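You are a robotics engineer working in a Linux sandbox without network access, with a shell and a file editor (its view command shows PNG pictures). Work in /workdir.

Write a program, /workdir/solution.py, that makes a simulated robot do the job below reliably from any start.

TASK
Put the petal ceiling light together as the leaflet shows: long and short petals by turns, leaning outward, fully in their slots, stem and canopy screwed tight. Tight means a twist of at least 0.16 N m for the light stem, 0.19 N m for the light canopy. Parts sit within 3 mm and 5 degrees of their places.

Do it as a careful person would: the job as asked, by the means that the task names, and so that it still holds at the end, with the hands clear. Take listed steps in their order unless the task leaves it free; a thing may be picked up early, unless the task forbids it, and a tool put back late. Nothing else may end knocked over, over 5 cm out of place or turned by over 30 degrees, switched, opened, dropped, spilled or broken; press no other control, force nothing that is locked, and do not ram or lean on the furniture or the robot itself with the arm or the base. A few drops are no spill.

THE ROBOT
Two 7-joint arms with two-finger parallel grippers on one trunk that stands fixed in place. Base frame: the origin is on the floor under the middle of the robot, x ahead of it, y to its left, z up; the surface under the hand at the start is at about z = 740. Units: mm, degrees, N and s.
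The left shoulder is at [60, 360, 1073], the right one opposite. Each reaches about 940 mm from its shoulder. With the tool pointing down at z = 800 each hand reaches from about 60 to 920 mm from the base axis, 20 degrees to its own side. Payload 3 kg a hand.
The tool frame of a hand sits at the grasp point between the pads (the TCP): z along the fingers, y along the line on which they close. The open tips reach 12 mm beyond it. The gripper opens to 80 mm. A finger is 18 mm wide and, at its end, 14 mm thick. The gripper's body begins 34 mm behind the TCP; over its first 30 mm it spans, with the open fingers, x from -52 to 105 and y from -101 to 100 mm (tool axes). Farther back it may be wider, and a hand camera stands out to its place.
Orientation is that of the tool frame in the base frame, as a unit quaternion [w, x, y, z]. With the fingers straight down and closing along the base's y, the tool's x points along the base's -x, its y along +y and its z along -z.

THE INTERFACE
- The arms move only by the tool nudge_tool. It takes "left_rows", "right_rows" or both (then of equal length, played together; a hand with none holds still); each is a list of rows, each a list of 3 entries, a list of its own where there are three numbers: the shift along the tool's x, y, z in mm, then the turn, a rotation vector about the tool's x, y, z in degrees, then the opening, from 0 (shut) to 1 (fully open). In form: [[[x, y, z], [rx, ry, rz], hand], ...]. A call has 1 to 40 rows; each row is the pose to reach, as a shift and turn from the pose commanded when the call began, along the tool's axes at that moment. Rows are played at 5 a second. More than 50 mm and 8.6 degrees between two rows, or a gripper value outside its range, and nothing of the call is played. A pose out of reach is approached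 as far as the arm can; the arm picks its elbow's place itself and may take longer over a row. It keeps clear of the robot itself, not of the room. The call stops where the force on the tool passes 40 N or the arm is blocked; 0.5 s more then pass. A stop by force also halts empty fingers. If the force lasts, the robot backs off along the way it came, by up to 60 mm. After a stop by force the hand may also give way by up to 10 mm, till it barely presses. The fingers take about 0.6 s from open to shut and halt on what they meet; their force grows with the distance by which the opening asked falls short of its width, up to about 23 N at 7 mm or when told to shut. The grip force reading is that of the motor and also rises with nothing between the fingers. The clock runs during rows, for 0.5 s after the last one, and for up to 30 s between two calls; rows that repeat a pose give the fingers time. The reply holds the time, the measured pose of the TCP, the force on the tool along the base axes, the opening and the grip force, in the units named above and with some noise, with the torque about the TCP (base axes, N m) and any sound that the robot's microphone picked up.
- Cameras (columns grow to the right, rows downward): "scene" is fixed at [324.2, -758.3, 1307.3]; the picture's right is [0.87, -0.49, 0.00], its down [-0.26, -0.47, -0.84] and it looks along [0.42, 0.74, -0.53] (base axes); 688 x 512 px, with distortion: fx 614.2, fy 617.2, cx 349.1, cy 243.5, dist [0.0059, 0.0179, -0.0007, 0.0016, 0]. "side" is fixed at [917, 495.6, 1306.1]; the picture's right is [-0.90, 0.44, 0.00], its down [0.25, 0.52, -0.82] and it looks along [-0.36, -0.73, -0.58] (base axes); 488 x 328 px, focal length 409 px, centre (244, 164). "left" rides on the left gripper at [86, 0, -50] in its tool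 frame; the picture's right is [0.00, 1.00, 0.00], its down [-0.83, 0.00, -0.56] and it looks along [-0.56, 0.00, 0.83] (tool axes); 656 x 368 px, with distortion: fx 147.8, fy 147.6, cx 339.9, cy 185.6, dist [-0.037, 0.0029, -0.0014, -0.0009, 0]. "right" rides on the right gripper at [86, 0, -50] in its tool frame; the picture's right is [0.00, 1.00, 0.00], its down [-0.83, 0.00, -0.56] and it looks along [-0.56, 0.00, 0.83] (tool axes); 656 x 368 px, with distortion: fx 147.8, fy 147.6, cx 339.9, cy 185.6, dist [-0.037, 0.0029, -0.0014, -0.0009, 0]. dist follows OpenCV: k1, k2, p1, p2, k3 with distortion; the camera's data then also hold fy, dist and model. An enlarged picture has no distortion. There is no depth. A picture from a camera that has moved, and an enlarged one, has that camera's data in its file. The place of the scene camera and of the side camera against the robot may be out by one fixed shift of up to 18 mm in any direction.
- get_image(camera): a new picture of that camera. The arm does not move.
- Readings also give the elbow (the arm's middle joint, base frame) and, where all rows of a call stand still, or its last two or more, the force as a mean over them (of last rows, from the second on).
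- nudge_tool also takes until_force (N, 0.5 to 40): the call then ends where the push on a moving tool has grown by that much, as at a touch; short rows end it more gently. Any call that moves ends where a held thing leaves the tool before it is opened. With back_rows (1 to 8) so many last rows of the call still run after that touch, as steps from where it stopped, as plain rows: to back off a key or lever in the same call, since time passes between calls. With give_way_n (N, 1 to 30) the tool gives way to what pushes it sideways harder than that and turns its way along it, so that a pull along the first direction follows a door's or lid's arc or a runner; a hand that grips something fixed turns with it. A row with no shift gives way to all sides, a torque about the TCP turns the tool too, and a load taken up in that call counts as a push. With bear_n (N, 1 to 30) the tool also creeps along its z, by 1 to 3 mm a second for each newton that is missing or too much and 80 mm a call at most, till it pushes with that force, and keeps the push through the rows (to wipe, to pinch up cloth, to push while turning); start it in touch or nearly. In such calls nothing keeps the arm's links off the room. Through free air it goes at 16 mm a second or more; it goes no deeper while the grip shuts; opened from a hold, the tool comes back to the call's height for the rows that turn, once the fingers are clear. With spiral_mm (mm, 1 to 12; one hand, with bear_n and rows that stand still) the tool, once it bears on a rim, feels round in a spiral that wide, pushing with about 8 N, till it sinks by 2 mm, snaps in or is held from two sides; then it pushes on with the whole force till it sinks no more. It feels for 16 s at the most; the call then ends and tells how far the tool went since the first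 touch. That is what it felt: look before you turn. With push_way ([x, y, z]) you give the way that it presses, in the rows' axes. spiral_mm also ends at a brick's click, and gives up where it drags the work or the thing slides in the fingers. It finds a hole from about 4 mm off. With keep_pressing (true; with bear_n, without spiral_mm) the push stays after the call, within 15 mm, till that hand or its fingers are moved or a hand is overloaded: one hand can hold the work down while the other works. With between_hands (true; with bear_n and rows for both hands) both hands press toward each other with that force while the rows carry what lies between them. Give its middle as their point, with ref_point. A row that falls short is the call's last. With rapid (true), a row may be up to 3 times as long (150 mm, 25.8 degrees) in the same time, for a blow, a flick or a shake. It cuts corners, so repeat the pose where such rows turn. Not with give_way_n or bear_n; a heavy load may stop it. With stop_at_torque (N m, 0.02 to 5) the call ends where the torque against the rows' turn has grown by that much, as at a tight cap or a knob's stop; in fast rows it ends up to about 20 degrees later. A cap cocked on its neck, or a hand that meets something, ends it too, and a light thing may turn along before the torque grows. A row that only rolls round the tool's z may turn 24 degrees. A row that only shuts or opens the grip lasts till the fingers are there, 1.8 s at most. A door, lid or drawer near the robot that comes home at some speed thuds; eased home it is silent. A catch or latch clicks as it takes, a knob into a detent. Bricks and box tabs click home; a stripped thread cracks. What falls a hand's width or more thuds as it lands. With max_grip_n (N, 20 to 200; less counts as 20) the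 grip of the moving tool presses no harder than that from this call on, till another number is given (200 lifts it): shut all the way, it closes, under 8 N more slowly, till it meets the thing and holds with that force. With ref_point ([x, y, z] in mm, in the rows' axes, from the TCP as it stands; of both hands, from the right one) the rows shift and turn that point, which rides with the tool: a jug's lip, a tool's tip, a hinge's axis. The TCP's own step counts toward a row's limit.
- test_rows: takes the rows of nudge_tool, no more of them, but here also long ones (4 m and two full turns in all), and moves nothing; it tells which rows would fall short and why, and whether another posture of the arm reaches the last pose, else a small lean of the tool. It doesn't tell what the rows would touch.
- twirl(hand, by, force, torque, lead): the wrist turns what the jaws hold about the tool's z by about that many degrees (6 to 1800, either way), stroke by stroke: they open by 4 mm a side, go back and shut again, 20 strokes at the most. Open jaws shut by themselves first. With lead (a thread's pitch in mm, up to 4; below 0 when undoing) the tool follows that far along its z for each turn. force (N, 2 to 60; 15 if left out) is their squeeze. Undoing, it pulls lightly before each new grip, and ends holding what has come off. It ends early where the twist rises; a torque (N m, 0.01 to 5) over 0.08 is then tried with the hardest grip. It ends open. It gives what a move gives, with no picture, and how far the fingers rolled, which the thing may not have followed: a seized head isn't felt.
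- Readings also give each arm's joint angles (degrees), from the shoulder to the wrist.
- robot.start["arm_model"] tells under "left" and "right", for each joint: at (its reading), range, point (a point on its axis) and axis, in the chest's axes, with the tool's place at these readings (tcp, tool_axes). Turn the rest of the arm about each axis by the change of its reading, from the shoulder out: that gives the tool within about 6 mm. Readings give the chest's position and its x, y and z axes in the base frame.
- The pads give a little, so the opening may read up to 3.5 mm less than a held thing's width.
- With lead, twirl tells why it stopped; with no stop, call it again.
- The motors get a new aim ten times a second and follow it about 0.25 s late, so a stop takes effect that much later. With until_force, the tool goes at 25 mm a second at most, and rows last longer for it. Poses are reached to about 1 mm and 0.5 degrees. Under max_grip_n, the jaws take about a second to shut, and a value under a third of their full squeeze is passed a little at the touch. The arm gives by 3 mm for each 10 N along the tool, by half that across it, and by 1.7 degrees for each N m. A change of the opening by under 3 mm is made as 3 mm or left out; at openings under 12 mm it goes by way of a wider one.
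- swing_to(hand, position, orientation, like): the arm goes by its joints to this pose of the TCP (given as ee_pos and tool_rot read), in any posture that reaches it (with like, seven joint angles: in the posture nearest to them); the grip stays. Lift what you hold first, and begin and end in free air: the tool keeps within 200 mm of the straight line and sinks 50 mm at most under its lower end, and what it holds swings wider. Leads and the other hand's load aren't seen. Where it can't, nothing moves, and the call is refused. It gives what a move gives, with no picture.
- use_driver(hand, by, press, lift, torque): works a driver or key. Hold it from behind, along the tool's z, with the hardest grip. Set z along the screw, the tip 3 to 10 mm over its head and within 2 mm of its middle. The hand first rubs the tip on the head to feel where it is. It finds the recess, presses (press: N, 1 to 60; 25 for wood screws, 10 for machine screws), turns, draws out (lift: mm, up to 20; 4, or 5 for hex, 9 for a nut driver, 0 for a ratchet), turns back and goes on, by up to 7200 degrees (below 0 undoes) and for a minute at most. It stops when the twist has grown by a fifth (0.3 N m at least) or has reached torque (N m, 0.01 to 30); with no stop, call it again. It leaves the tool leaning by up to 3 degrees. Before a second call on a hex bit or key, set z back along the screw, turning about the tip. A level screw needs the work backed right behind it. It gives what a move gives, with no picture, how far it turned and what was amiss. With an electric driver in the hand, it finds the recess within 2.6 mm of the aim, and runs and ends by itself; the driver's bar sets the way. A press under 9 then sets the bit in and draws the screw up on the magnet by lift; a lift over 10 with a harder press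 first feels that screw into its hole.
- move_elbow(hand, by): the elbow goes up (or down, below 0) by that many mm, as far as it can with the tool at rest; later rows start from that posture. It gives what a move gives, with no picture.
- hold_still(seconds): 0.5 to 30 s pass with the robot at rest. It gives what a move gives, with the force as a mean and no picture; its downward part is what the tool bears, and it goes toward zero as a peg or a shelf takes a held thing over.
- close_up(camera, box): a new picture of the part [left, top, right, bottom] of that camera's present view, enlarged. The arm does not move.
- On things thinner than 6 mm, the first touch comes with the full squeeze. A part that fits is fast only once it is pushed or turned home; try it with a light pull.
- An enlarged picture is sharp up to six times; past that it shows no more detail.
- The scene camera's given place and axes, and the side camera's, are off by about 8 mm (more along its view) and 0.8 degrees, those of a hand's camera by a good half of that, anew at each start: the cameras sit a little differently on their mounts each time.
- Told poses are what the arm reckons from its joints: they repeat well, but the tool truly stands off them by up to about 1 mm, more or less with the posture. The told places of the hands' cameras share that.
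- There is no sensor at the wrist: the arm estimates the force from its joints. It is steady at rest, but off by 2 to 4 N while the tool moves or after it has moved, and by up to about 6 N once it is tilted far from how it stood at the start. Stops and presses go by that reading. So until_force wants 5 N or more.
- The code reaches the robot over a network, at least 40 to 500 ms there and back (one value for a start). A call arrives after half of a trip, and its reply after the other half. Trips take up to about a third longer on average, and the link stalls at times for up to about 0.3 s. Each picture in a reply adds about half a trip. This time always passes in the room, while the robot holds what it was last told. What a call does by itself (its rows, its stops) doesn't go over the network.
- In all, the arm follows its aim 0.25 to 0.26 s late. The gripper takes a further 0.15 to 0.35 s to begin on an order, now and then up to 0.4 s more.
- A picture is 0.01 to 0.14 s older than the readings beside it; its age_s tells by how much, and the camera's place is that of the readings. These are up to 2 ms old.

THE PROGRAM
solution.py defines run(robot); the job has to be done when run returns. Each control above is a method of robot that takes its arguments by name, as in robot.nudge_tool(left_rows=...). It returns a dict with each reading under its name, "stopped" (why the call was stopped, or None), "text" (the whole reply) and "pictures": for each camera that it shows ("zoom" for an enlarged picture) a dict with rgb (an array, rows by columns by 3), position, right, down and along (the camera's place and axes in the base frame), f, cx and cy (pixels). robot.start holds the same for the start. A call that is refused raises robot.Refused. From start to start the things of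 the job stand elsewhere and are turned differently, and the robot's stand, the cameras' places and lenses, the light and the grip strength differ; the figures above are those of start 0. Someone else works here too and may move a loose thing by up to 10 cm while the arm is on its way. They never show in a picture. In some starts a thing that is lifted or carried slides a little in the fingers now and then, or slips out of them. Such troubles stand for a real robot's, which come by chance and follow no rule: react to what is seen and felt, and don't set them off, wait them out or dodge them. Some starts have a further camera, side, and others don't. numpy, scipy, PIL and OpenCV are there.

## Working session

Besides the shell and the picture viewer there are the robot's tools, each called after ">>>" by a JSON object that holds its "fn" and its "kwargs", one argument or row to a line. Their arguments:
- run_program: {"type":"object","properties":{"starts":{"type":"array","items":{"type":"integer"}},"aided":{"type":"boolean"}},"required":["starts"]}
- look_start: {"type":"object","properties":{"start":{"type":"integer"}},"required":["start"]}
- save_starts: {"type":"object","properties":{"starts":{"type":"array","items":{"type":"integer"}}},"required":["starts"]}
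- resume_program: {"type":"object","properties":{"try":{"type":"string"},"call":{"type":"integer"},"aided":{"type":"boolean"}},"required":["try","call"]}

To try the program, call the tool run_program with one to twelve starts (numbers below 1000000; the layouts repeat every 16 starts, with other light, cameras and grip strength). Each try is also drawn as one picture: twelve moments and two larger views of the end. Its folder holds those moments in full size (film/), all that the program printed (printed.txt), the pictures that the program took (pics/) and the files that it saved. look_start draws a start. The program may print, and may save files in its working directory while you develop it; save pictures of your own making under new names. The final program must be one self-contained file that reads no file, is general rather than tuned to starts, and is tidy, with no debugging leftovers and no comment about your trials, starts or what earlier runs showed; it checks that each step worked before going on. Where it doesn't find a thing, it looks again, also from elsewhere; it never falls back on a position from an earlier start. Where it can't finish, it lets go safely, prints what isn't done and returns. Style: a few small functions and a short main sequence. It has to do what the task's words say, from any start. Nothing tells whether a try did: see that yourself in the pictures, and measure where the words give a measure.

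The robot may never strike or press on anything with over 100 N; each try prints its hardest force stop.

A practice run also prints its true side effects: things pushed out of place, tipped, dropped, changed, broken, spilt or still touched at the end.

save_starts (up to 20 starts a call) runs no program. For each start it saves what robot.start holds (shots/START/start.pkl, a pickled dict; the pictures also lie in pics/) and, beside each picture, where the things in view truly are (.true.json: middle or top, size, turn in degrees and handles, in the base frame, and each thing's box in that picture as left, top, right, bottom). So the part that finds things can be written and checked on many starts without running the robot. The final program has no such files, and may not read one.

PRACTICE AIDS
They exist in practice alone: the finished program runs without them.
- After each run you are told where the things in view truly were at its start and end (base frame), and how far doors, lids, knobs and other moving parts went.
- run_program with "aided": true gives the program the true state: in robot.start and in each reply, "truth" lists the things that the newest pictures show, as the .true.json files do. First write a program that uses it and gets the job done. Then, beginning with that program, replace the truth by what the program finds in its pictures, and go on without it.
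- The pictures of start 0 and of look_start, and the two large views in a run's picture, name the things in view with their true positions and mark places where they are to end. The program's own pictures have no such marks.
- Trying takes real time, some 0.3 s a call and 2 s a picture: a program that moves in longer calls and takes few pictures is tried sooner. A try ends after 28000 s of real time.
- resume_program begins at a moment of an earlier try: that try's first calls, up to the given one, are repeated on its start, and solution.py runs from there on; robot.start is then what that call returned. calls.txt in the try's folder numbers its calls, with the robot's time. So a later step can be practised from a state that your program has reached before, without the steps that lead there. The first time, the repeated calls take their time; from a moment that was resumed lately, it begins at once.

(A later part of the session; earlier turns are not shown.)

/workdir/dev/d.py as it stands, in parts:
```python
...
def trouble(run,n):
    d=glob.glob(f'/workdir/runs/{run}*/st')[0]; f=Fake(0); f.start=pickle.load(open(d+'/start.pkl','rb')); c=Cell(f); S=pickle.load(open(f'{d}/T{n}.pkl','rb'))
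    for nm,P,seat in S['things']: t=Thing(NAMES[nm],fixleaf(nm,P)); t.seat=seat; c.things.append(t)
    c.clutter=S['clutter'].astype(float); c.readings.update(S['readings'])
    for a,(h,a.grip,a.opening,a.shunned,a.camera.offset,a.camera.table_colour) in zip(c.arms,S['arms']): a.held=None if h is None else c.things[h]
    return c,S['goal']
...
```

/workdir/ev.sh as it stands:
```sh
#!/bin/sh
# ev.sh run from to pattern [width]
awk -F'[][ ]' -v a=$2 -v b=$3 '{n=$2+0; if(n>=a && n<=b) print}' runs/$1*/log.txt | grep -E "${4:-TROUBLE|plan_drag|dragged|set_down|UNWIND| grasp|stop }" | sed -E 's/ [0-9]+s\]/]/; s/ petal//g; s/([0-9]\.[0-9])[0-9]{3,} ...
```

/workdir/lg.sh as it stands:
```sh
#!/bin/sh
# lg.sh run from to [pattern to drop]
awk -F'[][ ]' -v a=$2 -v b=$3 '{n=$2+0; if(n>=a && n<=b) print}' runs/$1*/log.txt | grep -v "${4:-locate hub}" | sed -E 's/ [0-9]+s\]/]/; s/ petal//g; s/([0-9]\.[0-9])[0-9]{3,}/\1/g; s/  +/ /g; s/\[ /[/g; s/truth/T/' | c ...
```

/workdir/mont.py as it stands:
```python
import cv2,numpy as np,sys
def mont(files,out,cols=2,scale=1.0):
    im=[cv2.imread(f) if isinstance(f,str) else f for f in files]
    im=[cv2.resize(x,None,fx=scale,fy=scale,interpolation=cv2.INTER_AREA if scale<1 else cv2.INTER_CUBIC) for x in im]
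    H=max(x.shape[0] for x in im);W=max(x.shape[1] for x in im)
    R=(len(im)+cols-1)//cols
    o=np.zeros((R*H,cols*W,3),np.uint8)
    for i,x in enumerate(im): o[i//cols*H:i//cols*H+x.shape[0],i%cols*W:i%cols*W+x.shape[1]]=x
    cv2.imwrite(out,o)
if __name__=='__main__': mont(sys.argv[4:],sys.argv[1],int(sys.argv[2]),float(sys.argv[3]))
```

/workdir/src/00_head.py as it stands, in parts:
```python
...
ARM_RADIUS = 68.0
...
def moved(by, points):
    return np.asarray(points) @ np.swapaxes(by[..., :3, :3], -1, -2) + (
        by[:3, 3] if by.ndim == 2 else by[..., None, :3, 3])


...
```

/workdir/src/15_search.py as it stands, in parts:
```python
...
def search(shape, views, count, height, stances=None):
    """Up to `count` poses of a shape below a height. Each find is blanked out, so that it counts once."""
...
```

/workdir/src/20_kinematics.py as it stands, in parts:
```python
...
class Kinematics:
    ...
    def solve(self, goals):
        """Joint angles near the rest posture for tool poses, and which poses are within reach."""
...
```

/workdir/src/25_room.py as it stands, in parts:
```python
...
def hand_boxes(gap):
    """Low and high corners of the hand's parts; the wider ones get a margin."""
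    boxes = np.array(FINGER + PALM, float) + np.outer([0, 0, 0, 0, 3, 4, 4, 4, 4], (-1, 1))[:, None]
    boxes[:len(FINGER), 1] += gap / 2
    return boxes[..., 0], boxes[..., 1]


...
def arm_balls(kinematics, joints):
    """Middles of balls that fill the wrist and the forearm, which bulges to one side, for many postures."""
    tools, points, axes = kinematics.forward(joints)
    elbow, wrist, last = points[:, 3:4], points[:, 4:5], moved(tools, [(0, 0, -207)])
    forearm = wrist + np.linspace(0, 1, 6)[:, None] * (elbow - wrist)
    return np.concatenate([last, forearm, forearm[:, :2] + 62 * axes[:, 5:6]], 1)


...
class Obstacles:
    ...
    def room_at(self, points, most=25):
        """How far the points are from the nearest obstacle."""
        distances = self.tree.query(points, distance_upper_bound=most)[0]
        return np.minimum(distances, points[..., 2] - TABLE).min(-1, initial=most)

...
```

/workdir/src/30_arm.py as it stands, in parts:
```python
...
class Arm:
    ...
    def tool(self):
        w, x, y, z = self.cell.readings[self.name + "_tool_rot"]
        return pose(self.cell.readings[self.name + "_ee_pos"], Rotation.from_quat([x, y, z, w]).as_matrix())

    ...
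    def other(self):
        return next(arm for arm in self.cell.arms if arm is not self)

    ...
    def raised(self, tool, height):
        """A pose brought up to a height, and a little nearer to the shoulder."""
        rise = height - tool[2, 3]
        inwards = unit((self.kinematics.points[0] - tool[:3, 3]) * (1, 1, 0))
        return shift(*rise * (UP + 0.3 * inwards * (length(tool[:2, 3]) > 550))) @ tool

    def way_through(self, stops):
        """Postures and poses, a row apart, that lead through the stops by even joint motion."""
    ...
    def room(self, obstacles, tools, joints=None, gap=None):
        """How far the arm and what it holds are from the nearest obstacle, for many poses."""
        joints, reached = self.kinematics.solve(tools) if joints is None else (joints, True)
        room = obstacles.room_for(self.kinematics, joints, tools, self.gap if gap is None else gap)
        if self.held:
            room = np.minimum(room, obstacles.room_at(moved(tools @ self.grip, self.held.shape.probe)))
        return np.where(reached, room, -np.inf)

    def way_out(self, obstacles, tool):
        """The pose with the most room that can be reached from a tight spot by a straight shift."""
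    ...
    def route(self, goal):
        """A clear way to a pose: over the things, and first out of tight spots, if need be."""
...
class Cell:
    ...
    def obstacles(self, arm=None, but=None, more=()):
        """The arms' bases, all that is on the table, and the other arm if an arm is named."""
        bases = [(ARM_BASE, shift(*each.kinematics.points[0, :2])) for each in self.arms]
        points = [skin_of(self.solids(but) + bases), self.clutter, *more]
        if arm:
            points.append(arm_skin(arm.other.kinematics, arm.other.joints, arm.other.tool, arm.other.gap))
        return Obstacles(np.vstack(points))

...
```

View /workdir/v/a.png

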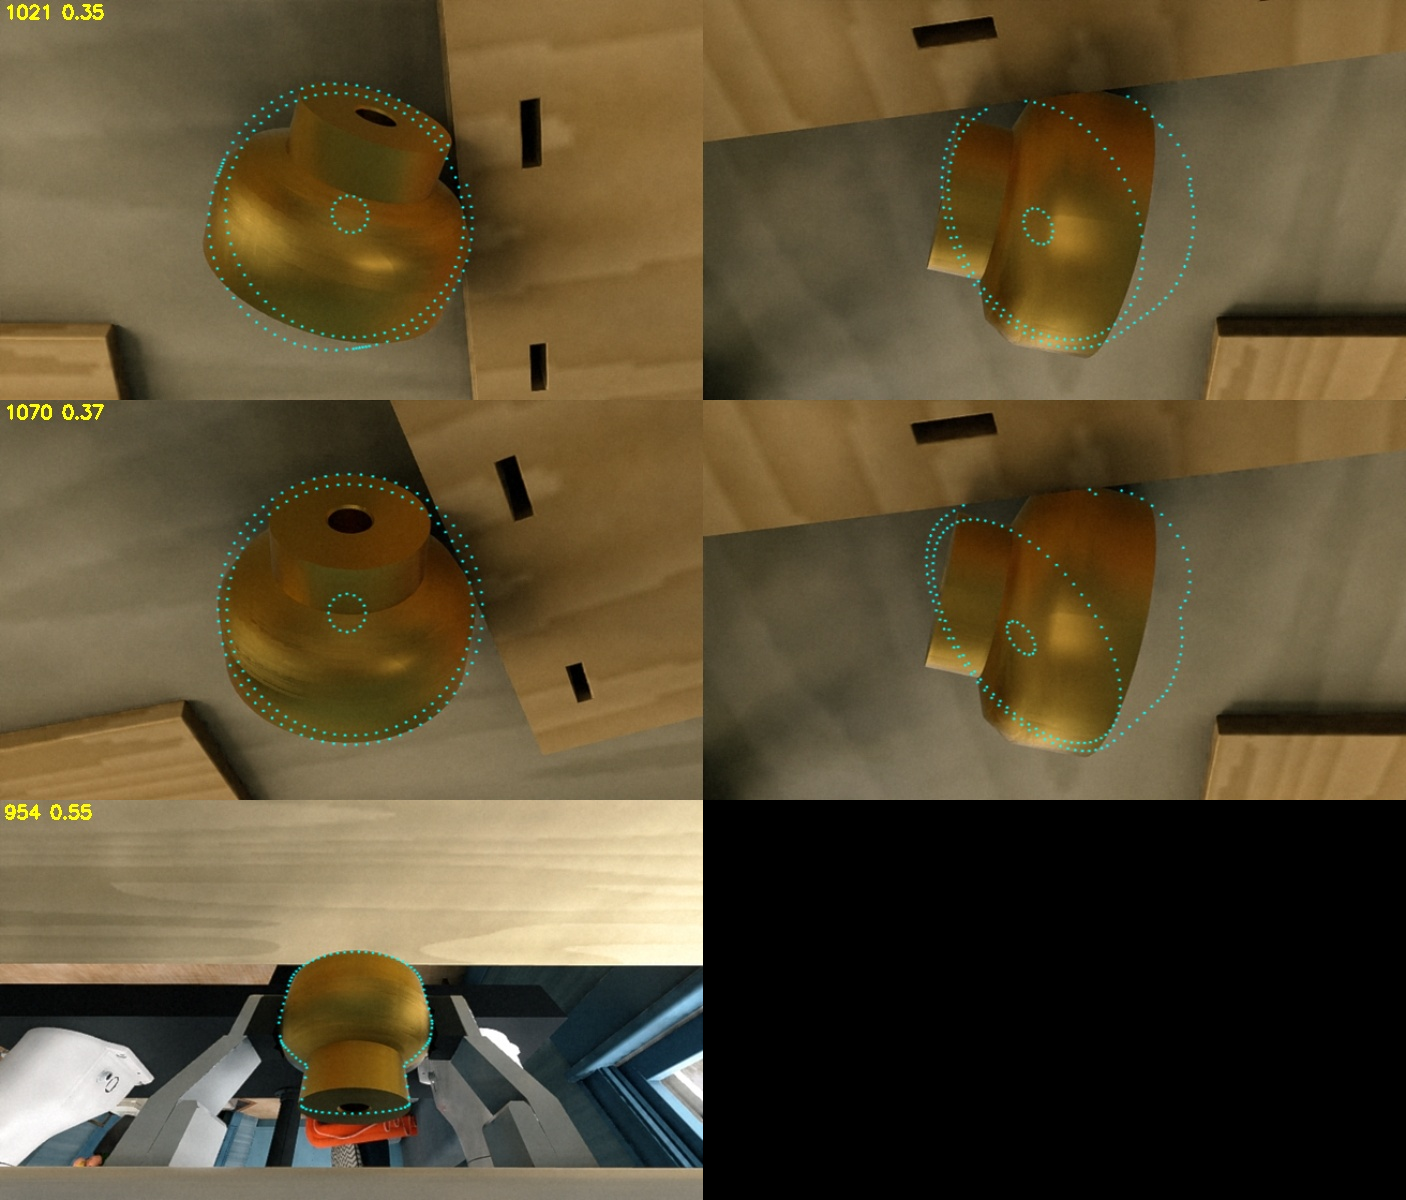

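```bash
cd /workdir && ./lg.sh 034_start149 700 727 | tail -9; echo; ./ev.sh 034_start151 880 1190 "TROUBLE|plan_drag|dragged|set_down| grasp|stop |touch left|closed|chose|locate long" 150 | head -60
```

```text
[710] locate long[565 -327 752] [0.5 0.2 -0.1 -0.1 -0.1 -0.5] s0.88 T[-1.8 -0.2 0.9]
[710] grasp w3/20@-13 tilt0 c1.7 6.5
[720] touch left [0.6 -0.1 0.5] [-0.4, -0.5, 0.1]
[721] closed right 2.6 [-0.4, -0.1, -0.1]
[725] held right 0 False [0. -0. 0. -0. -0. 0.] s0.35 gap2.6 T[1.1 2.7 10. ]
[725] meet Fw2/22@107 tilt49 c0.1 [584. 175.9 851.8] giver [-0.1 0.8 -0.6] taker [-0. -0.8 -0.7]
[726] stop nudge_tool ['right_rows'] stopped in row 5 (right hand): the held thing left the tool; the commanded pose is now the measure
[726] note nudge_tool heard: thud
[726] TROUBLE Lost the long is not in the right hand @ hand_over meet travel follow_route follow play lose

[880] touch left [0.2 0.4 0.7] [-0.8, 1.4, 1.6]
[894] locate long[439 -185 748] [-0. 0. 0. -0. -0. -0.] s0.68 T[-0.6 -0.5 0. ]
[894] dragged [-53.6 42.2 0.3] [-0. -0. -5.] s0.68 T[-0.6 -0.5 0. ]
[896] chose mount long[439 -185 748] right
[906] locate long[438 -186 748] [1.5 0.8 1.2 0.3 0.2 0.1] s0.90 T[0. 1.5 -0.1]
[906] grasp w43/55@40 tilt29 c3.6 9.0
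[906] plan_drag right long[438 -186 748] 9.0 [0.74, -0.52, -0.43] None
[914] touch left [-0.8 -0.4 0.3] [1.3, -0.5, 2.7]
[917] TROUBLE Trouble the long slipped from between the fingers
[917] chose mount long[720 -71 746] right
[924] locate long[719 -72 748] [1.7 -0.1 -1.2 -0.6 -0.5 -1.2] s0.95 T[-0.1 2. -0.1]
[924] grasp w45/57@49 tilt19 c4.4 9.8
[924] plan_drag right long[719 -72 748] 9.8 [0.73, 0.52, -0.44] None
[930] touch left [0.4 -0.5 0.5] [-1.6, -1.4, 0.2]
[933] TROUBLE Trouble the long slipped from between the fingers
[933] chose mount long[438 -186 748] left
[943] locate long[469 -168 761] [-11.2 -36.3 -6.5 82.1 -35.5 124.9] s0.66 T[-4.1 -1.9 -13.5]
[943] grasp w45/57@56 tilt2 c0.7 7.9
[951] touch left [0.3 0.3 0.2] [-1.7, 1.0, -0.3]
[954] TROUBLE Trouble the long slipped from between the fingers
[954] chose mount long[719 -72 748] left
[960] locate long[746 -63 747] [-18.2 22.2 -1.1 -4.4 -5.9 29.8] s0.94 T[-0.4 -0.6 0.3]
[960] grasp w47/59@78 tilt11 c2.0 10.7
[960] plan_drag left long[746 -63 747] 10.7 [0.86, 0.13, -0.49] [1.6 5.8] open 80.0 at [717.9 -25.4 746. ] [-0.1 -0.1 -1. ] swing -7.0
[971] touch left [0.2 -0.3 -4.8] [-1.2, -0.1, 0.3]
[980] locate long[747 -61 748] [0. -0. 0. 0. -0. -0.] s0.83 T[-0.2 -1.2 -0.2]
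[980] dragged [0.8 2.5 1.5] [7. -23. -2.] s0.83 T[-0.2 -1.2 -0.2]
[980] chose mount long[468 -167 760] right
[990] locate long[457 -181 748] [11.5 -17.7 -3.3 84.7 4.2 118.3] s0.99 T[0.1 1.4 -0.1]
[990] grasp w47/59@59 tilt21 c4.2 10.2
[990] plan_drag right long[457 -181 748] 10.2 [0.73, 0.54, -0.42] [-59. 102.2] open 0.0 at [512.6 -232.5 742. ] [0. -0. -1.] swing 0.0
[997] touch left [0.6 -0.5 0.2] [-1.0, -2.0, 1.5]
[1009] locate long[416 -148 748] [0. 0. 0. -0. 0. -0.] s0.99 T[0.3 1.2 -0.3]
[1009] dragged [-41.2 33.2 0.2] [0. 0. -11.] s0.99 T[0.3 1.2 -0.3]
[1011] chose mount long[747 -61 748] left
[1021] locate long[747 -61 748] [-0.1 0.3 -0.1 0.1 -0.1 0. ] s0.83 T[-0.5 -1.1 -0.3]
[1021] plan_drag left long[747 -61 748] inf [0.74, 0.52, -0.43] [-26. 15.] open 0.0 at [756.9 -96.7 754.3] [0.3 -0.1 -0.9] swing -4.0
[1028] touch left [0.3 0.3 -0.3] [-2.3, -1.1, -0.3]
[1040] locate long[730 -42 746] [-0. -0. 0. 0. 0. 0.] s0.96 T[-0.4 -1. -0.2]
[1040] dragged [-17.1 18.9 -2.2] [-8. 31. -1.] s0.96 T[-0.4 -1. -0.2]
[1042] chose mount long[730 -42 746] right
[1052] locate long[730 -44 747] [-0.8 -1.5 -2. -0.4 -0.4 -0.5] s0.92 T[0.5 1.5 -0.5]
[1052] grasp w45/57@49 tilt20 c1.2 7.6
[1062] touch left [-0.5 0.4 -0.2] [-1.8, -0.3, -0.3]
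[1063] closed right 44.8 [-1.7, -0.7, -0.6]
[1084] touch left [0. 0.4 0.5] [1.0, 0.4, -4.6]
[1085] closed left 2.8 [0.3, 0.6, -3.9]
[1104] touch left [-0.5 0.2 -21.5] [-0.8, -0.5, -1.6]
[1112] touch left [-0.4 0.1 -5.6] [-0.2, -0.2, 0.3]
[1119] locate long[660 50 817] [1.9 0.5 -1.4 0.2 2.1 0.2] s0.93 T[-0.2 -1. 0.6]
[1120] chose mount long[416 -148 748] right
[1133] locate long[415 -148 748] [-0.3 0. 0.2 0.7 -0. 0.9] s0.93 T[0.6 1.3 -0. ]
[1133] grasp w13/25@-16 tilt12 c4.8 9.1
[1133] plan_drag right long[415 -148 748] 9.1 [0.74, 0.52, -0.43] None
[1141] touch left [0.4 1.1 -0.5] [-1.2, -2.2, 1.9]
[1144] TROUBLE Trouble the long slipped from between the fingers
[1144] chose mount long[416 -148 748] left
[1155] locate long[409 -155 746] [-4.4 6.3 5.9 12.4 -0.9 30.5] s0.91 T[-0.6 -0.4 -0. ]
[1155] grasp w47/59@60 tilt0 c0.5 4.7
[1162] touch left [-0.4 -0.4 -0.3] [-2.0, 0.0, -0.7]
```

```bash
cd /workdir && for a in "147 275 284" "147 425 436" "149 470 479" "150 645 655" "150 775 783" "156 570 583" "156 925 936"; do set -- $a; echo "== $a"; ./lg.sh 034_start$1 $2 $3 "locate hub" 260| tail -4; done; grep -h "no clear way" runs/034*/log.txt | cut -c1-150
```

```text
== 147 275 284
[275] meet Fw2/22@79 tilt76 c0.1 [424.6 234.7 856.2] giver [-0.2 -0.9 -0.3] taker [-0.4 0.9 -0.2]
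[281] held left 0 True [0.3 0.6 0.4 0.2 0.4 -0.1] s0.97 gap38.4 T[-0.5 -0.5 -0.8]
[283] TROUBLE Lost the right arm has no clear way @ mount bring hand_over meet travel follow_route route
[284] meet Fw2/22@79 tilt66 c0.1 [533.6 239.1 957.3] giver [-0.2 -0.9 -0.3] taker [-0.1 0.9 -0.4]
== 147 425 436
[429] aside [0. 8.]
[434] held left 0 True [-2.9 -0.9 -0.2 -0.3 -1.5 5.2] s0.60 gap2.7 T[-0.2 -0.2 7.7]
[434] TROUBLE Trouble the short cannot be passed to the other hand @ install mount bring hand_over plan_hand_over
[434] set_down short[589 290 886]
== 149 470 479
[477] held left 0 True [-0.4 -0.1 -0.3 -0. 0.2 -0.2] s0.90 gap37.6 T[0.3 -1.3 0.6]
[477] meet Fw2/22@79 tilt63 c0.4 [508.2 224.5 844.8] giver [-0.2 -0.9 -0.4] taker [-0.3 0.8 -0.4]
[478] TROUBLE Lost the left arm has no clear way @ mount bring hand_over meet travel follow_route route
[478] meet Fw2/22@79 tilt69 c0.4 [413.3 117.2 920.3] giver [-0.2 -0.9 -0.4] taker [-0.5 0.8 -0.4]
== 150 645 655
[654] TROUBLE Lost the long is not where it was @ install mount bring pick drag locate
== 150 775 783
[776] UNWIND left [47.7 65.5 52.4 53.7 -63.2 77. -105.9] [0. -18.3 -4.6 123.5 -1.5 74.7 -3.5]
[782] TROUBLE Trouble the left arm falls short @ install mount bring insert travel fall_short
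[782] short [328.2 -405.1 927.9] [0.3 -0. -1. ] [-10.5 17.9 7.3 0.2 0.5 0.2] [48.8 63.9 48.9 54.1 -59.3 75.5 -106.5] [70. 58.4 7.3 50.9 -22.4 66.4 -116.2] ['left hand out of reach, approached as far as the arm can: row 11 (row 11: the arm would meet the other 
[782] set_down long[351 -359 881]
== 156 570 583
[577] aside [-4. -6.9]
[582] held left 0 True [0. -1.9 -0.1 8.5 1.9 12.2] s0.98 gap12.0 T[-0.4 0.1 -0.2]
[582] TROUBLE Trouble the short cannot be passed to the other hand @ install mount bring hand_over plan_hand_over
[582] set_down short[683 367 867]
== 156 925 936
[925] touch left [-1.6 -1.8 -6.3] [-0.6, -1.8, 0.1]
[935] TROUBLE Lost the long is not where it was @ install mount bring pick drag locate
[976 2155s] TROUBLE Lost the right arm has no clear way @ take_stock take_stock survey travel follow_route route
[283 592s] TROUBLE Lost the right arm has no clear way @ mount bring hand_over meet travel follow_route route
[478 1008s] TROUBLE Lost the left arm has no clear way @ mount bring hand_over meet travel follow_route route
```

```bash
cd /workdir/dev && cat > t31.py <<'EOF'
import glob,re,collections
R=[]
for f in sorted(glob.glob('/workdir/runs/02[7-9]*/log.txt')+glob.glob('/workdir/runs/03[04-9]*/log.txt')+glob.glob('/workdir/runs/04*/log.txt')):
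    L=open(f).read().split('\n'); cur=None; sh=''
    for l in L:
        m=re.search(r'chose \w+ (\w+)',l)
        if m: sh=m[1]; cur=None
        m=re.search(r'^\[(\d+) .* grasp (F?)w(\d+)/(\d+)@(-?\d+) tilt(\d+) c([\d.]+)',l)
        if m and sh in('short','long') and not m[2]:
            w=int(m[3]); cur=dict(run=f.split('/')[-2],n=int(m[1]),sh=sh,kind='edge' if w>20 else 'tabedge' if w==13 else 'tabface' if w==3 else 'face',c=float(m[7]),tilt=int(m[6]),res='ok',desc=l.split('grasp')[1],rot=0,closed=0); R.append(cur)
        elif cur:
            if 'plan_drag' in l and 'None' not in l or 'has been moved' in l or 'lies otherwise' in l: R.remove(cur); cur=None
            elif 'slipped from' in l: cur['res']='miss'; cur=None
            elif 'is not in the' in l: cur['res']='drop'; cur=None
            elif 'cannot be passed' in l: cur['res']='nopass'; cur=None
            elif 'closed' in l:
                cur['closed']+=1
                if cur['closed']==2: cur=None
S=collections.defaultdict(collections.Counter)
for r in R: S[r['kind'],r['sh'],min(int(r['c']),3)][r['res']]+=1
for k in sorted(S): print(k,dict(S[k]))
for r in R:
    if r['res']!='ok': print(r['run'],r['n'],r['sh'],r['res'],r['desc'])
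EOF
python3 t31.py; cat > t25.py <<'EOF'
from d import *
def parts_room(tool,gap,points):
    low,high=hand_boxes(gap); x,y,z=tool[:3,:3].T@points.T-(tool[:3,3]@tool[:3,:3])[:,None]; local=np.array([x,abs(y),z])
    return np.maximum(low[...,None]-local,local-high[...,None]).max(1).min(1)
for x in sys.argv[1:]:
    run,n,h=x.split(','); n=int(n); h=int(h)
    c,goal=trouble(run,n); a=c.arms[h]; ob=c.obstacles(a,but=a.held)
    print(run,n,a.name,'held',a.held and a.held.shape.name,'gap',a.gap,'tool',a.tool[:3,3].round(),a.tool[:3,2],'goal',goal[:3,3].round(),goal[:3,2],'other',a.other.tool[:3,3])
    for nm,T in(('first',a.tool),('goal',goal)):
        j=a.kinematics.solve(T); print('  ',nm,a.room(ob,T[None]),j[1],j[0].round(),'hand',parts_room(T,a.gap,ob.points).round(),'balls',ob.room_at(arm_balls(a.kinematics,j[0]),100).round()-ARM_RADIUS,'held',a.held and ob.room_at(moved(T@a.grip,a.held.shape.probe)).round(1))
        W=T
        for k in range(3): W2=a.way_out(ob,W); print('      out',(W2-W)[:3,3].round(),a.room(ob,W2[None]).round(1),end=''); W=W2
        print()
EOF
python3 t25.py 034_start145,976,0 034_start147,283,0 034_start149,478,1
```

```text
('edge', 'long', 0) {'ok': 29, 'miss': 1}
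('edge', 'long', 1) {'ok': 3}
('edge', 'long', 2) {'miss': 3, 'drop': 1}
('edge', 'long', 3) {'miss': 3}
('edge', 'short', 0) {'ok': 50, 'drop': 2}
('edge', 'short', 1) {'ok': 10}
('edge', 'short', 3) {'miss': 4}
('face', 'long', 0) {'ok': 5}
('face', 'long', 1) {'ok': 1}
('face', 'short', 1) {'ok': 2}
('tabedge', 'long', 0) {'ok': 8}
('tabedge', 'long', 1) {'drop': 2, 'ok': 19}
('tabedge', 'long', 2) {'ok': 1}
('tabedge', 'long', 3) {'miss': 1}
('tabedge', 'short', 0) {'drop': 3, 'ok': 21}
('tabedge', 'short', 1) {'ok': 8, 'nopass': 2}
('tabedge', 'short', 2) {'ok': 5, 'miss': 1}
('tabedge', 'short', 3) {'ok': 1}
('tabface', 'long', 1) {'drop': 1}
('tabface', 'long', 2) {'ok': 1}
('tabface', 'short', 1) {'nopass': 3, 'ok': 1}
('tabface', 'short', 2) {'ok': 1}
027_start65 239 short drop  w13/25@-9 tilt3 c0.0 4.5
027_start65 297 short miss  w32/44@21 tilt9 c3.0 7.7
027_start67 445 short nopass  w3/20@-13 tilt4 c1.7 7.0
027_start67 721 long drop  w13/25@-18 tilt15 c1.5 5.9
027_start69 452 short miss  w36/43@29 tilt9 c3.7 11.7
027_start70 644 long drop  w13/21@-15 tilt0 c1.4 6.1
027_start71 603 long miss  w43/55@43 tilt11 c2.6 7.1
027_start71 619 long miss  w48/55@70 tilt11 c2.4 7.5
027_start71 739 long miss  w43/55@43 tilt11 c2.6 7.8
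027_start71 754 long drop  w48/55@70 tilt11 c2.4 7.4
027_start76 459 short miss  w32/44@21 tilt8 c3.0 7.4
027_start76 475 short drop  w39/51@46 tilt15 c0.3 4.6
027_start76 636 short miss  w32/44@21 tilt9 c3.0 7.3
029_start114 647 long miss  w47/59@58 tilt35 c3.7 9.0
029_start116 265 short drop  w39/51@47 tilt0 c0.3 4.5
029_start120 116 short drop  w13/25@-15 tilt1 c0.5 4.8
029_start127 281 short drop  w13/25@-14 tilt0 c0.0 4.3
030_start131 447 short nopass  w3/20@-13 tilt4 c1.7 7.0
030_start140 673 short nopass  w13/25@-15 tilt9 c1.7 6.7
030_start141 438 short miss  w13/25@-16 tilt0 c2.9 9.9
034_start147 422 short nopass  w3/20@-13 tilt4 c1.7 7.0
034_start149 710 long drop  w3/20@-13 tilt0 c1.7 6.5
034_start151 906 long miss  w43/55@40 tilt29 c3.6 9.0
034_start151 924 long miss  w45/57@49 tilt19 c4.4 9.8
034_start151 943 long miss  w45/57@56 tilt2 c0.7 7.9
034_start151 1133 long miss  w13/25@-16 tilt12 c4.8 9.1
034_start156 568 short nopass  w13/25@-15 tilt8 c1.7 6.7
034_start145 976 right held None gap 42.6 tool [ 386. -360. 1138.] [-0.34  0.   -0.94] goal [ 385. -180. 1008.] [-0.34  0.   -0.94] other [ 310.2  570.5 1089.6]
   first [25.] [ True] [[  3. -29.  -2. 135.  -1.  94.   1.]] hand [ 98.  95.  93.  94. 110. 135. 118. 113. 168.] balls [32.] held None
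      out [  0.   0. 130.] [25.]      out [  0.   0. 130.] [25.]      out [-56.  32. 113.] [25.]
   goal [-0.4] [ True] [[ 17. -15.   8. 143.  11.  71.  19.]] hand [24. 24. 23. 23. 11. 16. -0. 49. 49.] balls [32.] held None
      out [  0.   0. 130.] [25.]      out [  0.   0. 130.] [25.]      out [  0.   0. 130.] [25.]
034_start147 283 right held None gap 21.7 tool [ 310. -570. 1221.] [-0.01  0.   -1.  ] goal [517.  70. 909.] [-0.45  0.86 -0.24] other [473.  214.6 896. ]
   first [25.] [ True] [[-19. -43. -14. 134. -10.  89. -29.]] hand [146. 145. 145. 144. 124. 138. 168. 122. 176.] balls [32.] held None
      out [  0.   0. 130.] [25.]      out [  0.   0. 130.] [25.]      out [ 0.  0. 60.] [25.]
   goal [-7.62] [ True] [[  -1.   40.   31.  108.   66.   66. -179.]] hand [ 80.  79.  79.  78.  66.  57. 105.  -8.  37.] balls [32.] held None
      out [  0.   0. 130.] [25.]      out [  0.   0. 130.] [25.]      out [  0.   0. 130.] [25.]
034_start149 478 left held short petal gap 37.4 tool [797. 188. 881.] [ 0.17 -0.02 -0.99] goal [552. 213. 895.] [-0.17 -0.88 -0.44] other [ 310.3 -569.6 1090.4]
   first [25.] [ True] [[ 12.  45.   2.  83.  -4.  43. 109.]] hand [54. 54. 58. 58. 35. 43. 69. 82. 89.] balls [32.] held 25.0
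      out [  0.   0. 130.] [25.]      out [  0.   0. 130.] [25.]      out [-32.  56. 113.] [25.]
   goal [25.] [ True] [[  -9.   23.    8.  125.   64.   72. -100.]] hand [ 76.  82.  88.  94.  37.  37. 118.  88.  35.] balls [32.] held 25.0
      out [  0.   0. 130.] [25.]      out [  0.   0. 130.] [25.]      out [  0.   0. 130.] [25.]
```

```bash
cd /workdir/dev && cat > t32.py <<'EOF'
from d import *
c,goal=trouble('034_start149',478); a=c.arms[1]; print(a.joints, len(a.shunned))
obstacles, first, last = c.obstacles(a, but=a.held), [a.tool], [goal]
for widening, wanted in ((0.15, 16), (0.1, 16)):
    for height in (0, 930, 1000, 1140):
        over = [a.raised(end, height) for end in (first[-1], last[0]) if end[2, 3] < height]
        joints, tools = a.way_through(first[1:] + over + last)
        print(height,len(tools), len(tools) and a.room(obstacles, tools, joints).round().min(), a.kinematics.solve([a.tool]+first[1:] + over + last)[1])
    first, last = first + [a.way_out(obstacles, first[-1])], [a.way_out(obstacles, last[0])] + last
print(a.route(goal).shape)
EOF
python3 t32.py; cd ..; grep -n "^47[4-9] \|^480 " runs/034_start149/calls.txt | cut -c1-150; ./ev.sh 034_start151 100 700 "plan_drag|dragged| grasp|aside" 130 | head -24;  ./ev.sh 034_start149 400 480 "plan_drag|dragged| grasp|aside" 130
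```

```text
[ 20.8  45.2  -9.5  82.9   7.9  42.9 102.9] 1
0 32 24.0 [ True  True]
930 36 25.0 [ True  True  True  True]
1000 43 25.0 [ True  True  True  True]
1140 56 25.0 [ True  True  True  True]
0 44 25.0 [ True  True  True  True]
930 44 25.0 [ True  True  True  True]
1000 44 25.0 [ True  True  True  True]
1140 55 25.0 [ True  True  True  True  True  True]
(31, 4, 4)
474:474 993.0 s nudge_tool
475:475 994.1 s nudge_tool
476:476 995.9 s nudge_tool
477:477 996.1 s close_up
478:478 1008.5 s nudge_tool
479:479 1012.1 s nudge_tool
480:480 1014.8 s nudge_tool
[105] grasp Fw48/62@23 tilt0 c0.1 0.2
[158] grasp Fw48/62@23 tilt0 c0.1 0.4
[195] grasp w39/51@46 tilt0 c0.9 5.4
[265] grasp w13/25@-10 tilt12 c0.0 4.4
[342] grasp w39/51@47 tilt1 c0.3 4.9
[411] grasp w36/48@28 tilt10 c1.9 8.8
[411] plan_drag left short[864 276 747] 8.8 [0.85, 0.17, -0.5] [-15.6 9. ] open 0.0 at [873.8 275.8 746. ] [0.2 -0.1 -1. ] swing 1
[431] dragged [-21.8 10.2 4.9] [20. 66. 17.] s0.94 T[-0.5 -0.8 -0.2]
[439] grasp w2/20@39 tilt17 c1.2 7.6
[448] aside [8. 0.]
[536] plan_drag left short[723 303 748] inf [0.75, 0.47, -0.45] [-34.8 -9.3] open 0.0 at [686.8 335.5 742. ] [-0. 0.1 -1. ] swing 
[551] dragged [-0.5 -0.5 0.1] [0. 0. 1.] s0.93 T[-0. -0.3 -0.2]
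[558] plan_drag left short[722 302 748] inf [0.75, 0.48, -0.46] [-29. -7.8] open 0.0 at [685.4 315.7 747.5] [-0.1 0. -1. ] swing 7
[574] dragged [-28.5 -0. -1.3] [27. -10. 8.] s0.99 T[0.4 -0.1 -0.8]
[581] grasp w13/25@-16 tilt0 c0.9 5.1
[588] aside [4. 6.9]
[651] grasp Fw2/22@107 tilt6 c0.1 0.2
[694] grasp Fw2/22@107 tilt6 c0.1 0.5
[413] plan_drag left short[882 160 748] inf [0.85, 0.0, -0.53] [-34.8 9.3] open 80.0 at [887.3 203.7 746. ] [0. 0.2 -1. ] swing 7.
[429] dragged [-4.8 -11.7 0.4] [0. -0. -1.] s0.99 T[0.1 -1.2 -0. ]
[434] plan_drag left short[877 148 748] inf [0.85, 0.0, -0.53] [-21.2 21.2] open 80.0 at [884.8 183.5 746. ] [-0. -0. -1.] swing -
[455] dragged [-18.1 16.6 0.7] [-1. 1. -2.] s0.91 T[0.1 -1.8 -0.5]
[460] grasp w39/51@47 tilt10 c1.4 8.5
[460] plan_drag left short[859 165 748] 8.5 [0.85, -0.01, -0.53] None
[473] aside [5.7 5.7]
```

```bash
cd /workdir && ls && wc -l src/*.py && cat src/50_main.py
```

```text
__pycache__
b.sh
data
dev
ev.sh
lg.sh
mk.sh
mont.py
pics
runs
shots
solution.py
src
src_v1
src_v2
src_v3
src_v4
start0
tr.py
v
   106 src/00_head.py
   164 src/05_shapes.py
   277 src/10_vision.py
   216 src/15_search.py
    46 src/20_kinematics.py
    90 src/25_room.py
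   306 src/30_arm.py
   201 src/35_looking.py
   194 src/40_grasps.py
   191 src/45_handling.py
   164 src/46_dragging.py
    96 src/48_mounting.py
   208 src/50_main.py
  2259 total
# ---------------------------------------------------------------- the job

def loose_parts(cell, shapes):
    return [thing for shape in shapes for thing in cell.of(shape) if thing.seat is None and not on_thread(cell, thing)]


def shut_in(cell):
    """The stem and the canopy, if the parts that go on before them would make them hard to take."""
    later = copy.copy(cell)
    later.things = [thing for thing in cell.things if thing.shape not in PETALS]
    later.things += [Thing(LONG, cell.hub.pose @ slot) for slot in SLOTS]
    for thing in loose_parts(cell, SCREWED):
        now, then = (min(best_grasp(each, arm, thing)[0] for arm in cell.arms) for each in (cell, later))
        if then > max(AWKWARD - 1, now + 1):
            yield thing
        later.things.remove(thing)
        later.things.append(Thing(thing.shape, cell.hub.pose @ shift(z=SEAT_HEIGHT[thing.shape])))


def in_the_way(cell, petals):
    """The parts that have to be put elsewhere before one of the petals goes in."""
    if any(final_grasps(cell, arm, thing) for arm in cell.arms for thing in petals):
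        return list(shut_in(cell))
    near = [thing for thing in loose_parts(cell, PARTS) if hub_distance(cell, thing) < 190]
    if not near:
        raise Lost(f"no slot for a {petals[0].shape.name} can be reached")
    return near


def choose(cell, shape):
    """What to do next for a shape: the step, the arm and the part.

    Parts near the hub go first, as the petals on it will hang over them.
    """
    loose = [thing for thing in cell.of(shape) if thing.seat is None]
    if not loose:
        raise Lost(f"no loose {shape.name} is to be seen")
    for thing in loose:
        if seat_under(cell, thing, 12) is not None:
            return mount, arm_for_hub(cell, thing.attempts), thing
    others = in_the_way(cell, loose) if shape in PETALS else []

    def effort(arm, thing):
        reach = length(thing.pose[:2, 3] - arm.kinematics.points[0, :2])
        return (min(best_grasp(cell, arm, thing)[0], 7 + reach / 100) + min(hub_distance(cell, thing), 200) / 12 +
                thing.attempts[arm] + 200 * (reach > 900))

    arm, thing = min(itertools.product(cell.arms, others or loose), key=lambda option: effort(*option))
    return move_aside if others else mount, arm, thing


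def arm_for_hub(cell, attempts):
    """The arm that works over the hub most easily, unless it has tried too often."""
    above = shift(z=150) @ cell.hub.pose @ downward()
    return min(cell.arms, key=lambda arm: arm.strain(above)[0][0] + attempts[arm])


def hub_distance(cell, thing):
    return length((moved(thing.pose, thing.shape.middle) - cell.hub.pose[:3, 3])[:2])


def seat_under(cell, thing, up_to):
    """The free seat that a part is in, give or take a height; None if there is none."""
    for seat in free_seats(cell, thing.shape):
        error, angle = off_seat(cell, thing, seat)
        if length(error[:2]) < 2.5 and -3 < error[2] < up_to and angle < 5:
            return seat
    return None


def examine(cell, arm, thing):
    """Look at a part closely, and at the hub too if it is near; gives the views."""
    views = views_of(cell, arm, thing)
    locate(cell, thing, views)
    if length(thing.pose[:2, 3] - cell.hub.pose[:2, 3]) < 60:
        locate_hub(cell, arm, views)
    for view in views:
        cell.clutter = carved(cell.clutter, view, cell.solids())
    return views


def bring(cell, arm, thing, views):
    """Take a part and bring it to its seat, passing it on where needed; gives the arm that holds it there.

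    A part that is not held as it has to be, as a screwed one is along its axis, is put down to be taken anew.
    """
    grasp = pick(cell, arm, thing, views)
    if grasp is None:
        return None
    for passes in itertools.count():
        hold = inverse(arm.grip)
        askew = thing.shape in SCREWED and hold[2, 2] > -np.cos(np.radians(3.5))
        if grasp.final and not askew and np.isfinite(seat_costs(cell, arm, thing, [hold]).min()):
            insert(cell, arm)
            return arm
        if passes == 4 or (thing.shape in ROUND and hold[2, 2] < -0.52):
            break
        arm, grasp = hand_over(cell, arm)
    set_down(cell, arm)
    return None


def on_thread(cell, thing):
    """Whether a part may have caught on its thread, so that a pull on it would lift the hub."""
    if thing.shape not in SCREWED:
        return False
    error, angle = off_seat(cell, thing, free_seats(cell, thing.shape)[0])
    return length(error[:2]) < 6 and abs(error[2]) < 14 and angle < 12


def mount(cell, arm, thing):
    """Get a part into its seat, or at least a step nearer to that."""
    screwed, views = thing.shape in SCREWED, examine(cell, arm, thing)
    if on_thread(cell, thing):
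        grip_on_axis(cell, arm, thing)
    elif seat_under(cell, thing, 1.5) is None:
        arm = bring(cell, arm, thing, views)
        if arm is None:
            return
    if arm.is_shut:
        if screwed:
            run_down(cell, arm)
        let_go(arm)
        examine(cell, arm, thing)
    seat = seat_under(cell, thing, 1.5)
    if seat is not None and (not screwed or tighten(cell, arm, thing)):
        thing.seat = seat


def move_aside(cell, arm, thing):
    if pick(cell, arm, thing, examine(cell, arm, thing)):
        set_down(cell, arm)
        examine(cell, arm, thing)


def install(cell, shape):
    step, arm, thing = choose(cell, shape)
    thing.attempts[arm] += 5
    arm.other.park()
    step(cell, arm, thing)
    thing.attempts[arm] -= 4


def empty_hands(cell):
    """Put down what the hands still hold."""
    for arm in sorted(cell.arms, key=lambda arm: arm.held is not None):
        if arm.held and arm.gap > 0.5:
            arm.other.park()
            set_down(cell, arm)
        elif arm.is_shut:
            let_go(arm, 30)


def missing(cell):
    return [shape for shape, count in PARTS.items() if len(cell.mounted(shape)) < count]


def check_seats(cell):
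    """Look at the lamp from three sides; a petal that is not seen in its seat counts as loose again."""
    arm = arm_for_hub(cell, collections.Counter())
    arm.other.park()
    views = views_of(cell, arm, Thing(LAMP, cell.hub.pose), 3, 0)
    locate_hub(cell, arm, views)
    for thing in cell.mounted(SHORT) + cell.mounted(LONG):
        where, support = cell.refit(thing, views)
        error, angle = off_seat(cell, Thing(thing.shape, where), thing.seat)
        if support < 0.25 or (support > 0.6 and (length(error) > 3 or angle > 5)):
            thing.pose, thing.seat = where, None


def assemble(cell):
    """Mount part after part; after a surprise, look over the table again. Gives the troubles that were met."""
    troubles, look_again, checks_at = [], True, [[STEM, CANOPY], []]
    for _ in range(120):
        try:
            empty_hands(cell)
            if look_again:
                take_stock(cell)
                look_again = False
            if missing(cell) in checks_at:
                checks_at.remove(missing(cell))
                check_seats(cell)
            if not missing(cell) or len(troubles) > 24:
                break
            install(cell, missing(cell)[0])
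        except (Trouble, ValueError, IndexError) as trouble:
            troubles.append(str(trouble))
            look_again = look_again or type(trouble) is not Trouble
    return troubles


def stand_back(arm):
    """Lower what the hand may still hold till it rests, let go of it and draw back."""
    with contextlib.suppress(Trouble):
        if arm.held:
            arm.touch(shift(z=TABLE - arm.tool[2, 3]) @ arm.tool)
            let_go(arm)
    with contextlib.suppress(Trouble):
        arm.park()


def run(robot):
    cell = Cell(robot)
    troubles = assemble(cell)
    for arm in cell.arms:
        stand_back(arm)
    if missing(cell):
        print("Not done:", ", ".join(shape.name for shape in missing(cell)), "-", *troubles[-1:])
```

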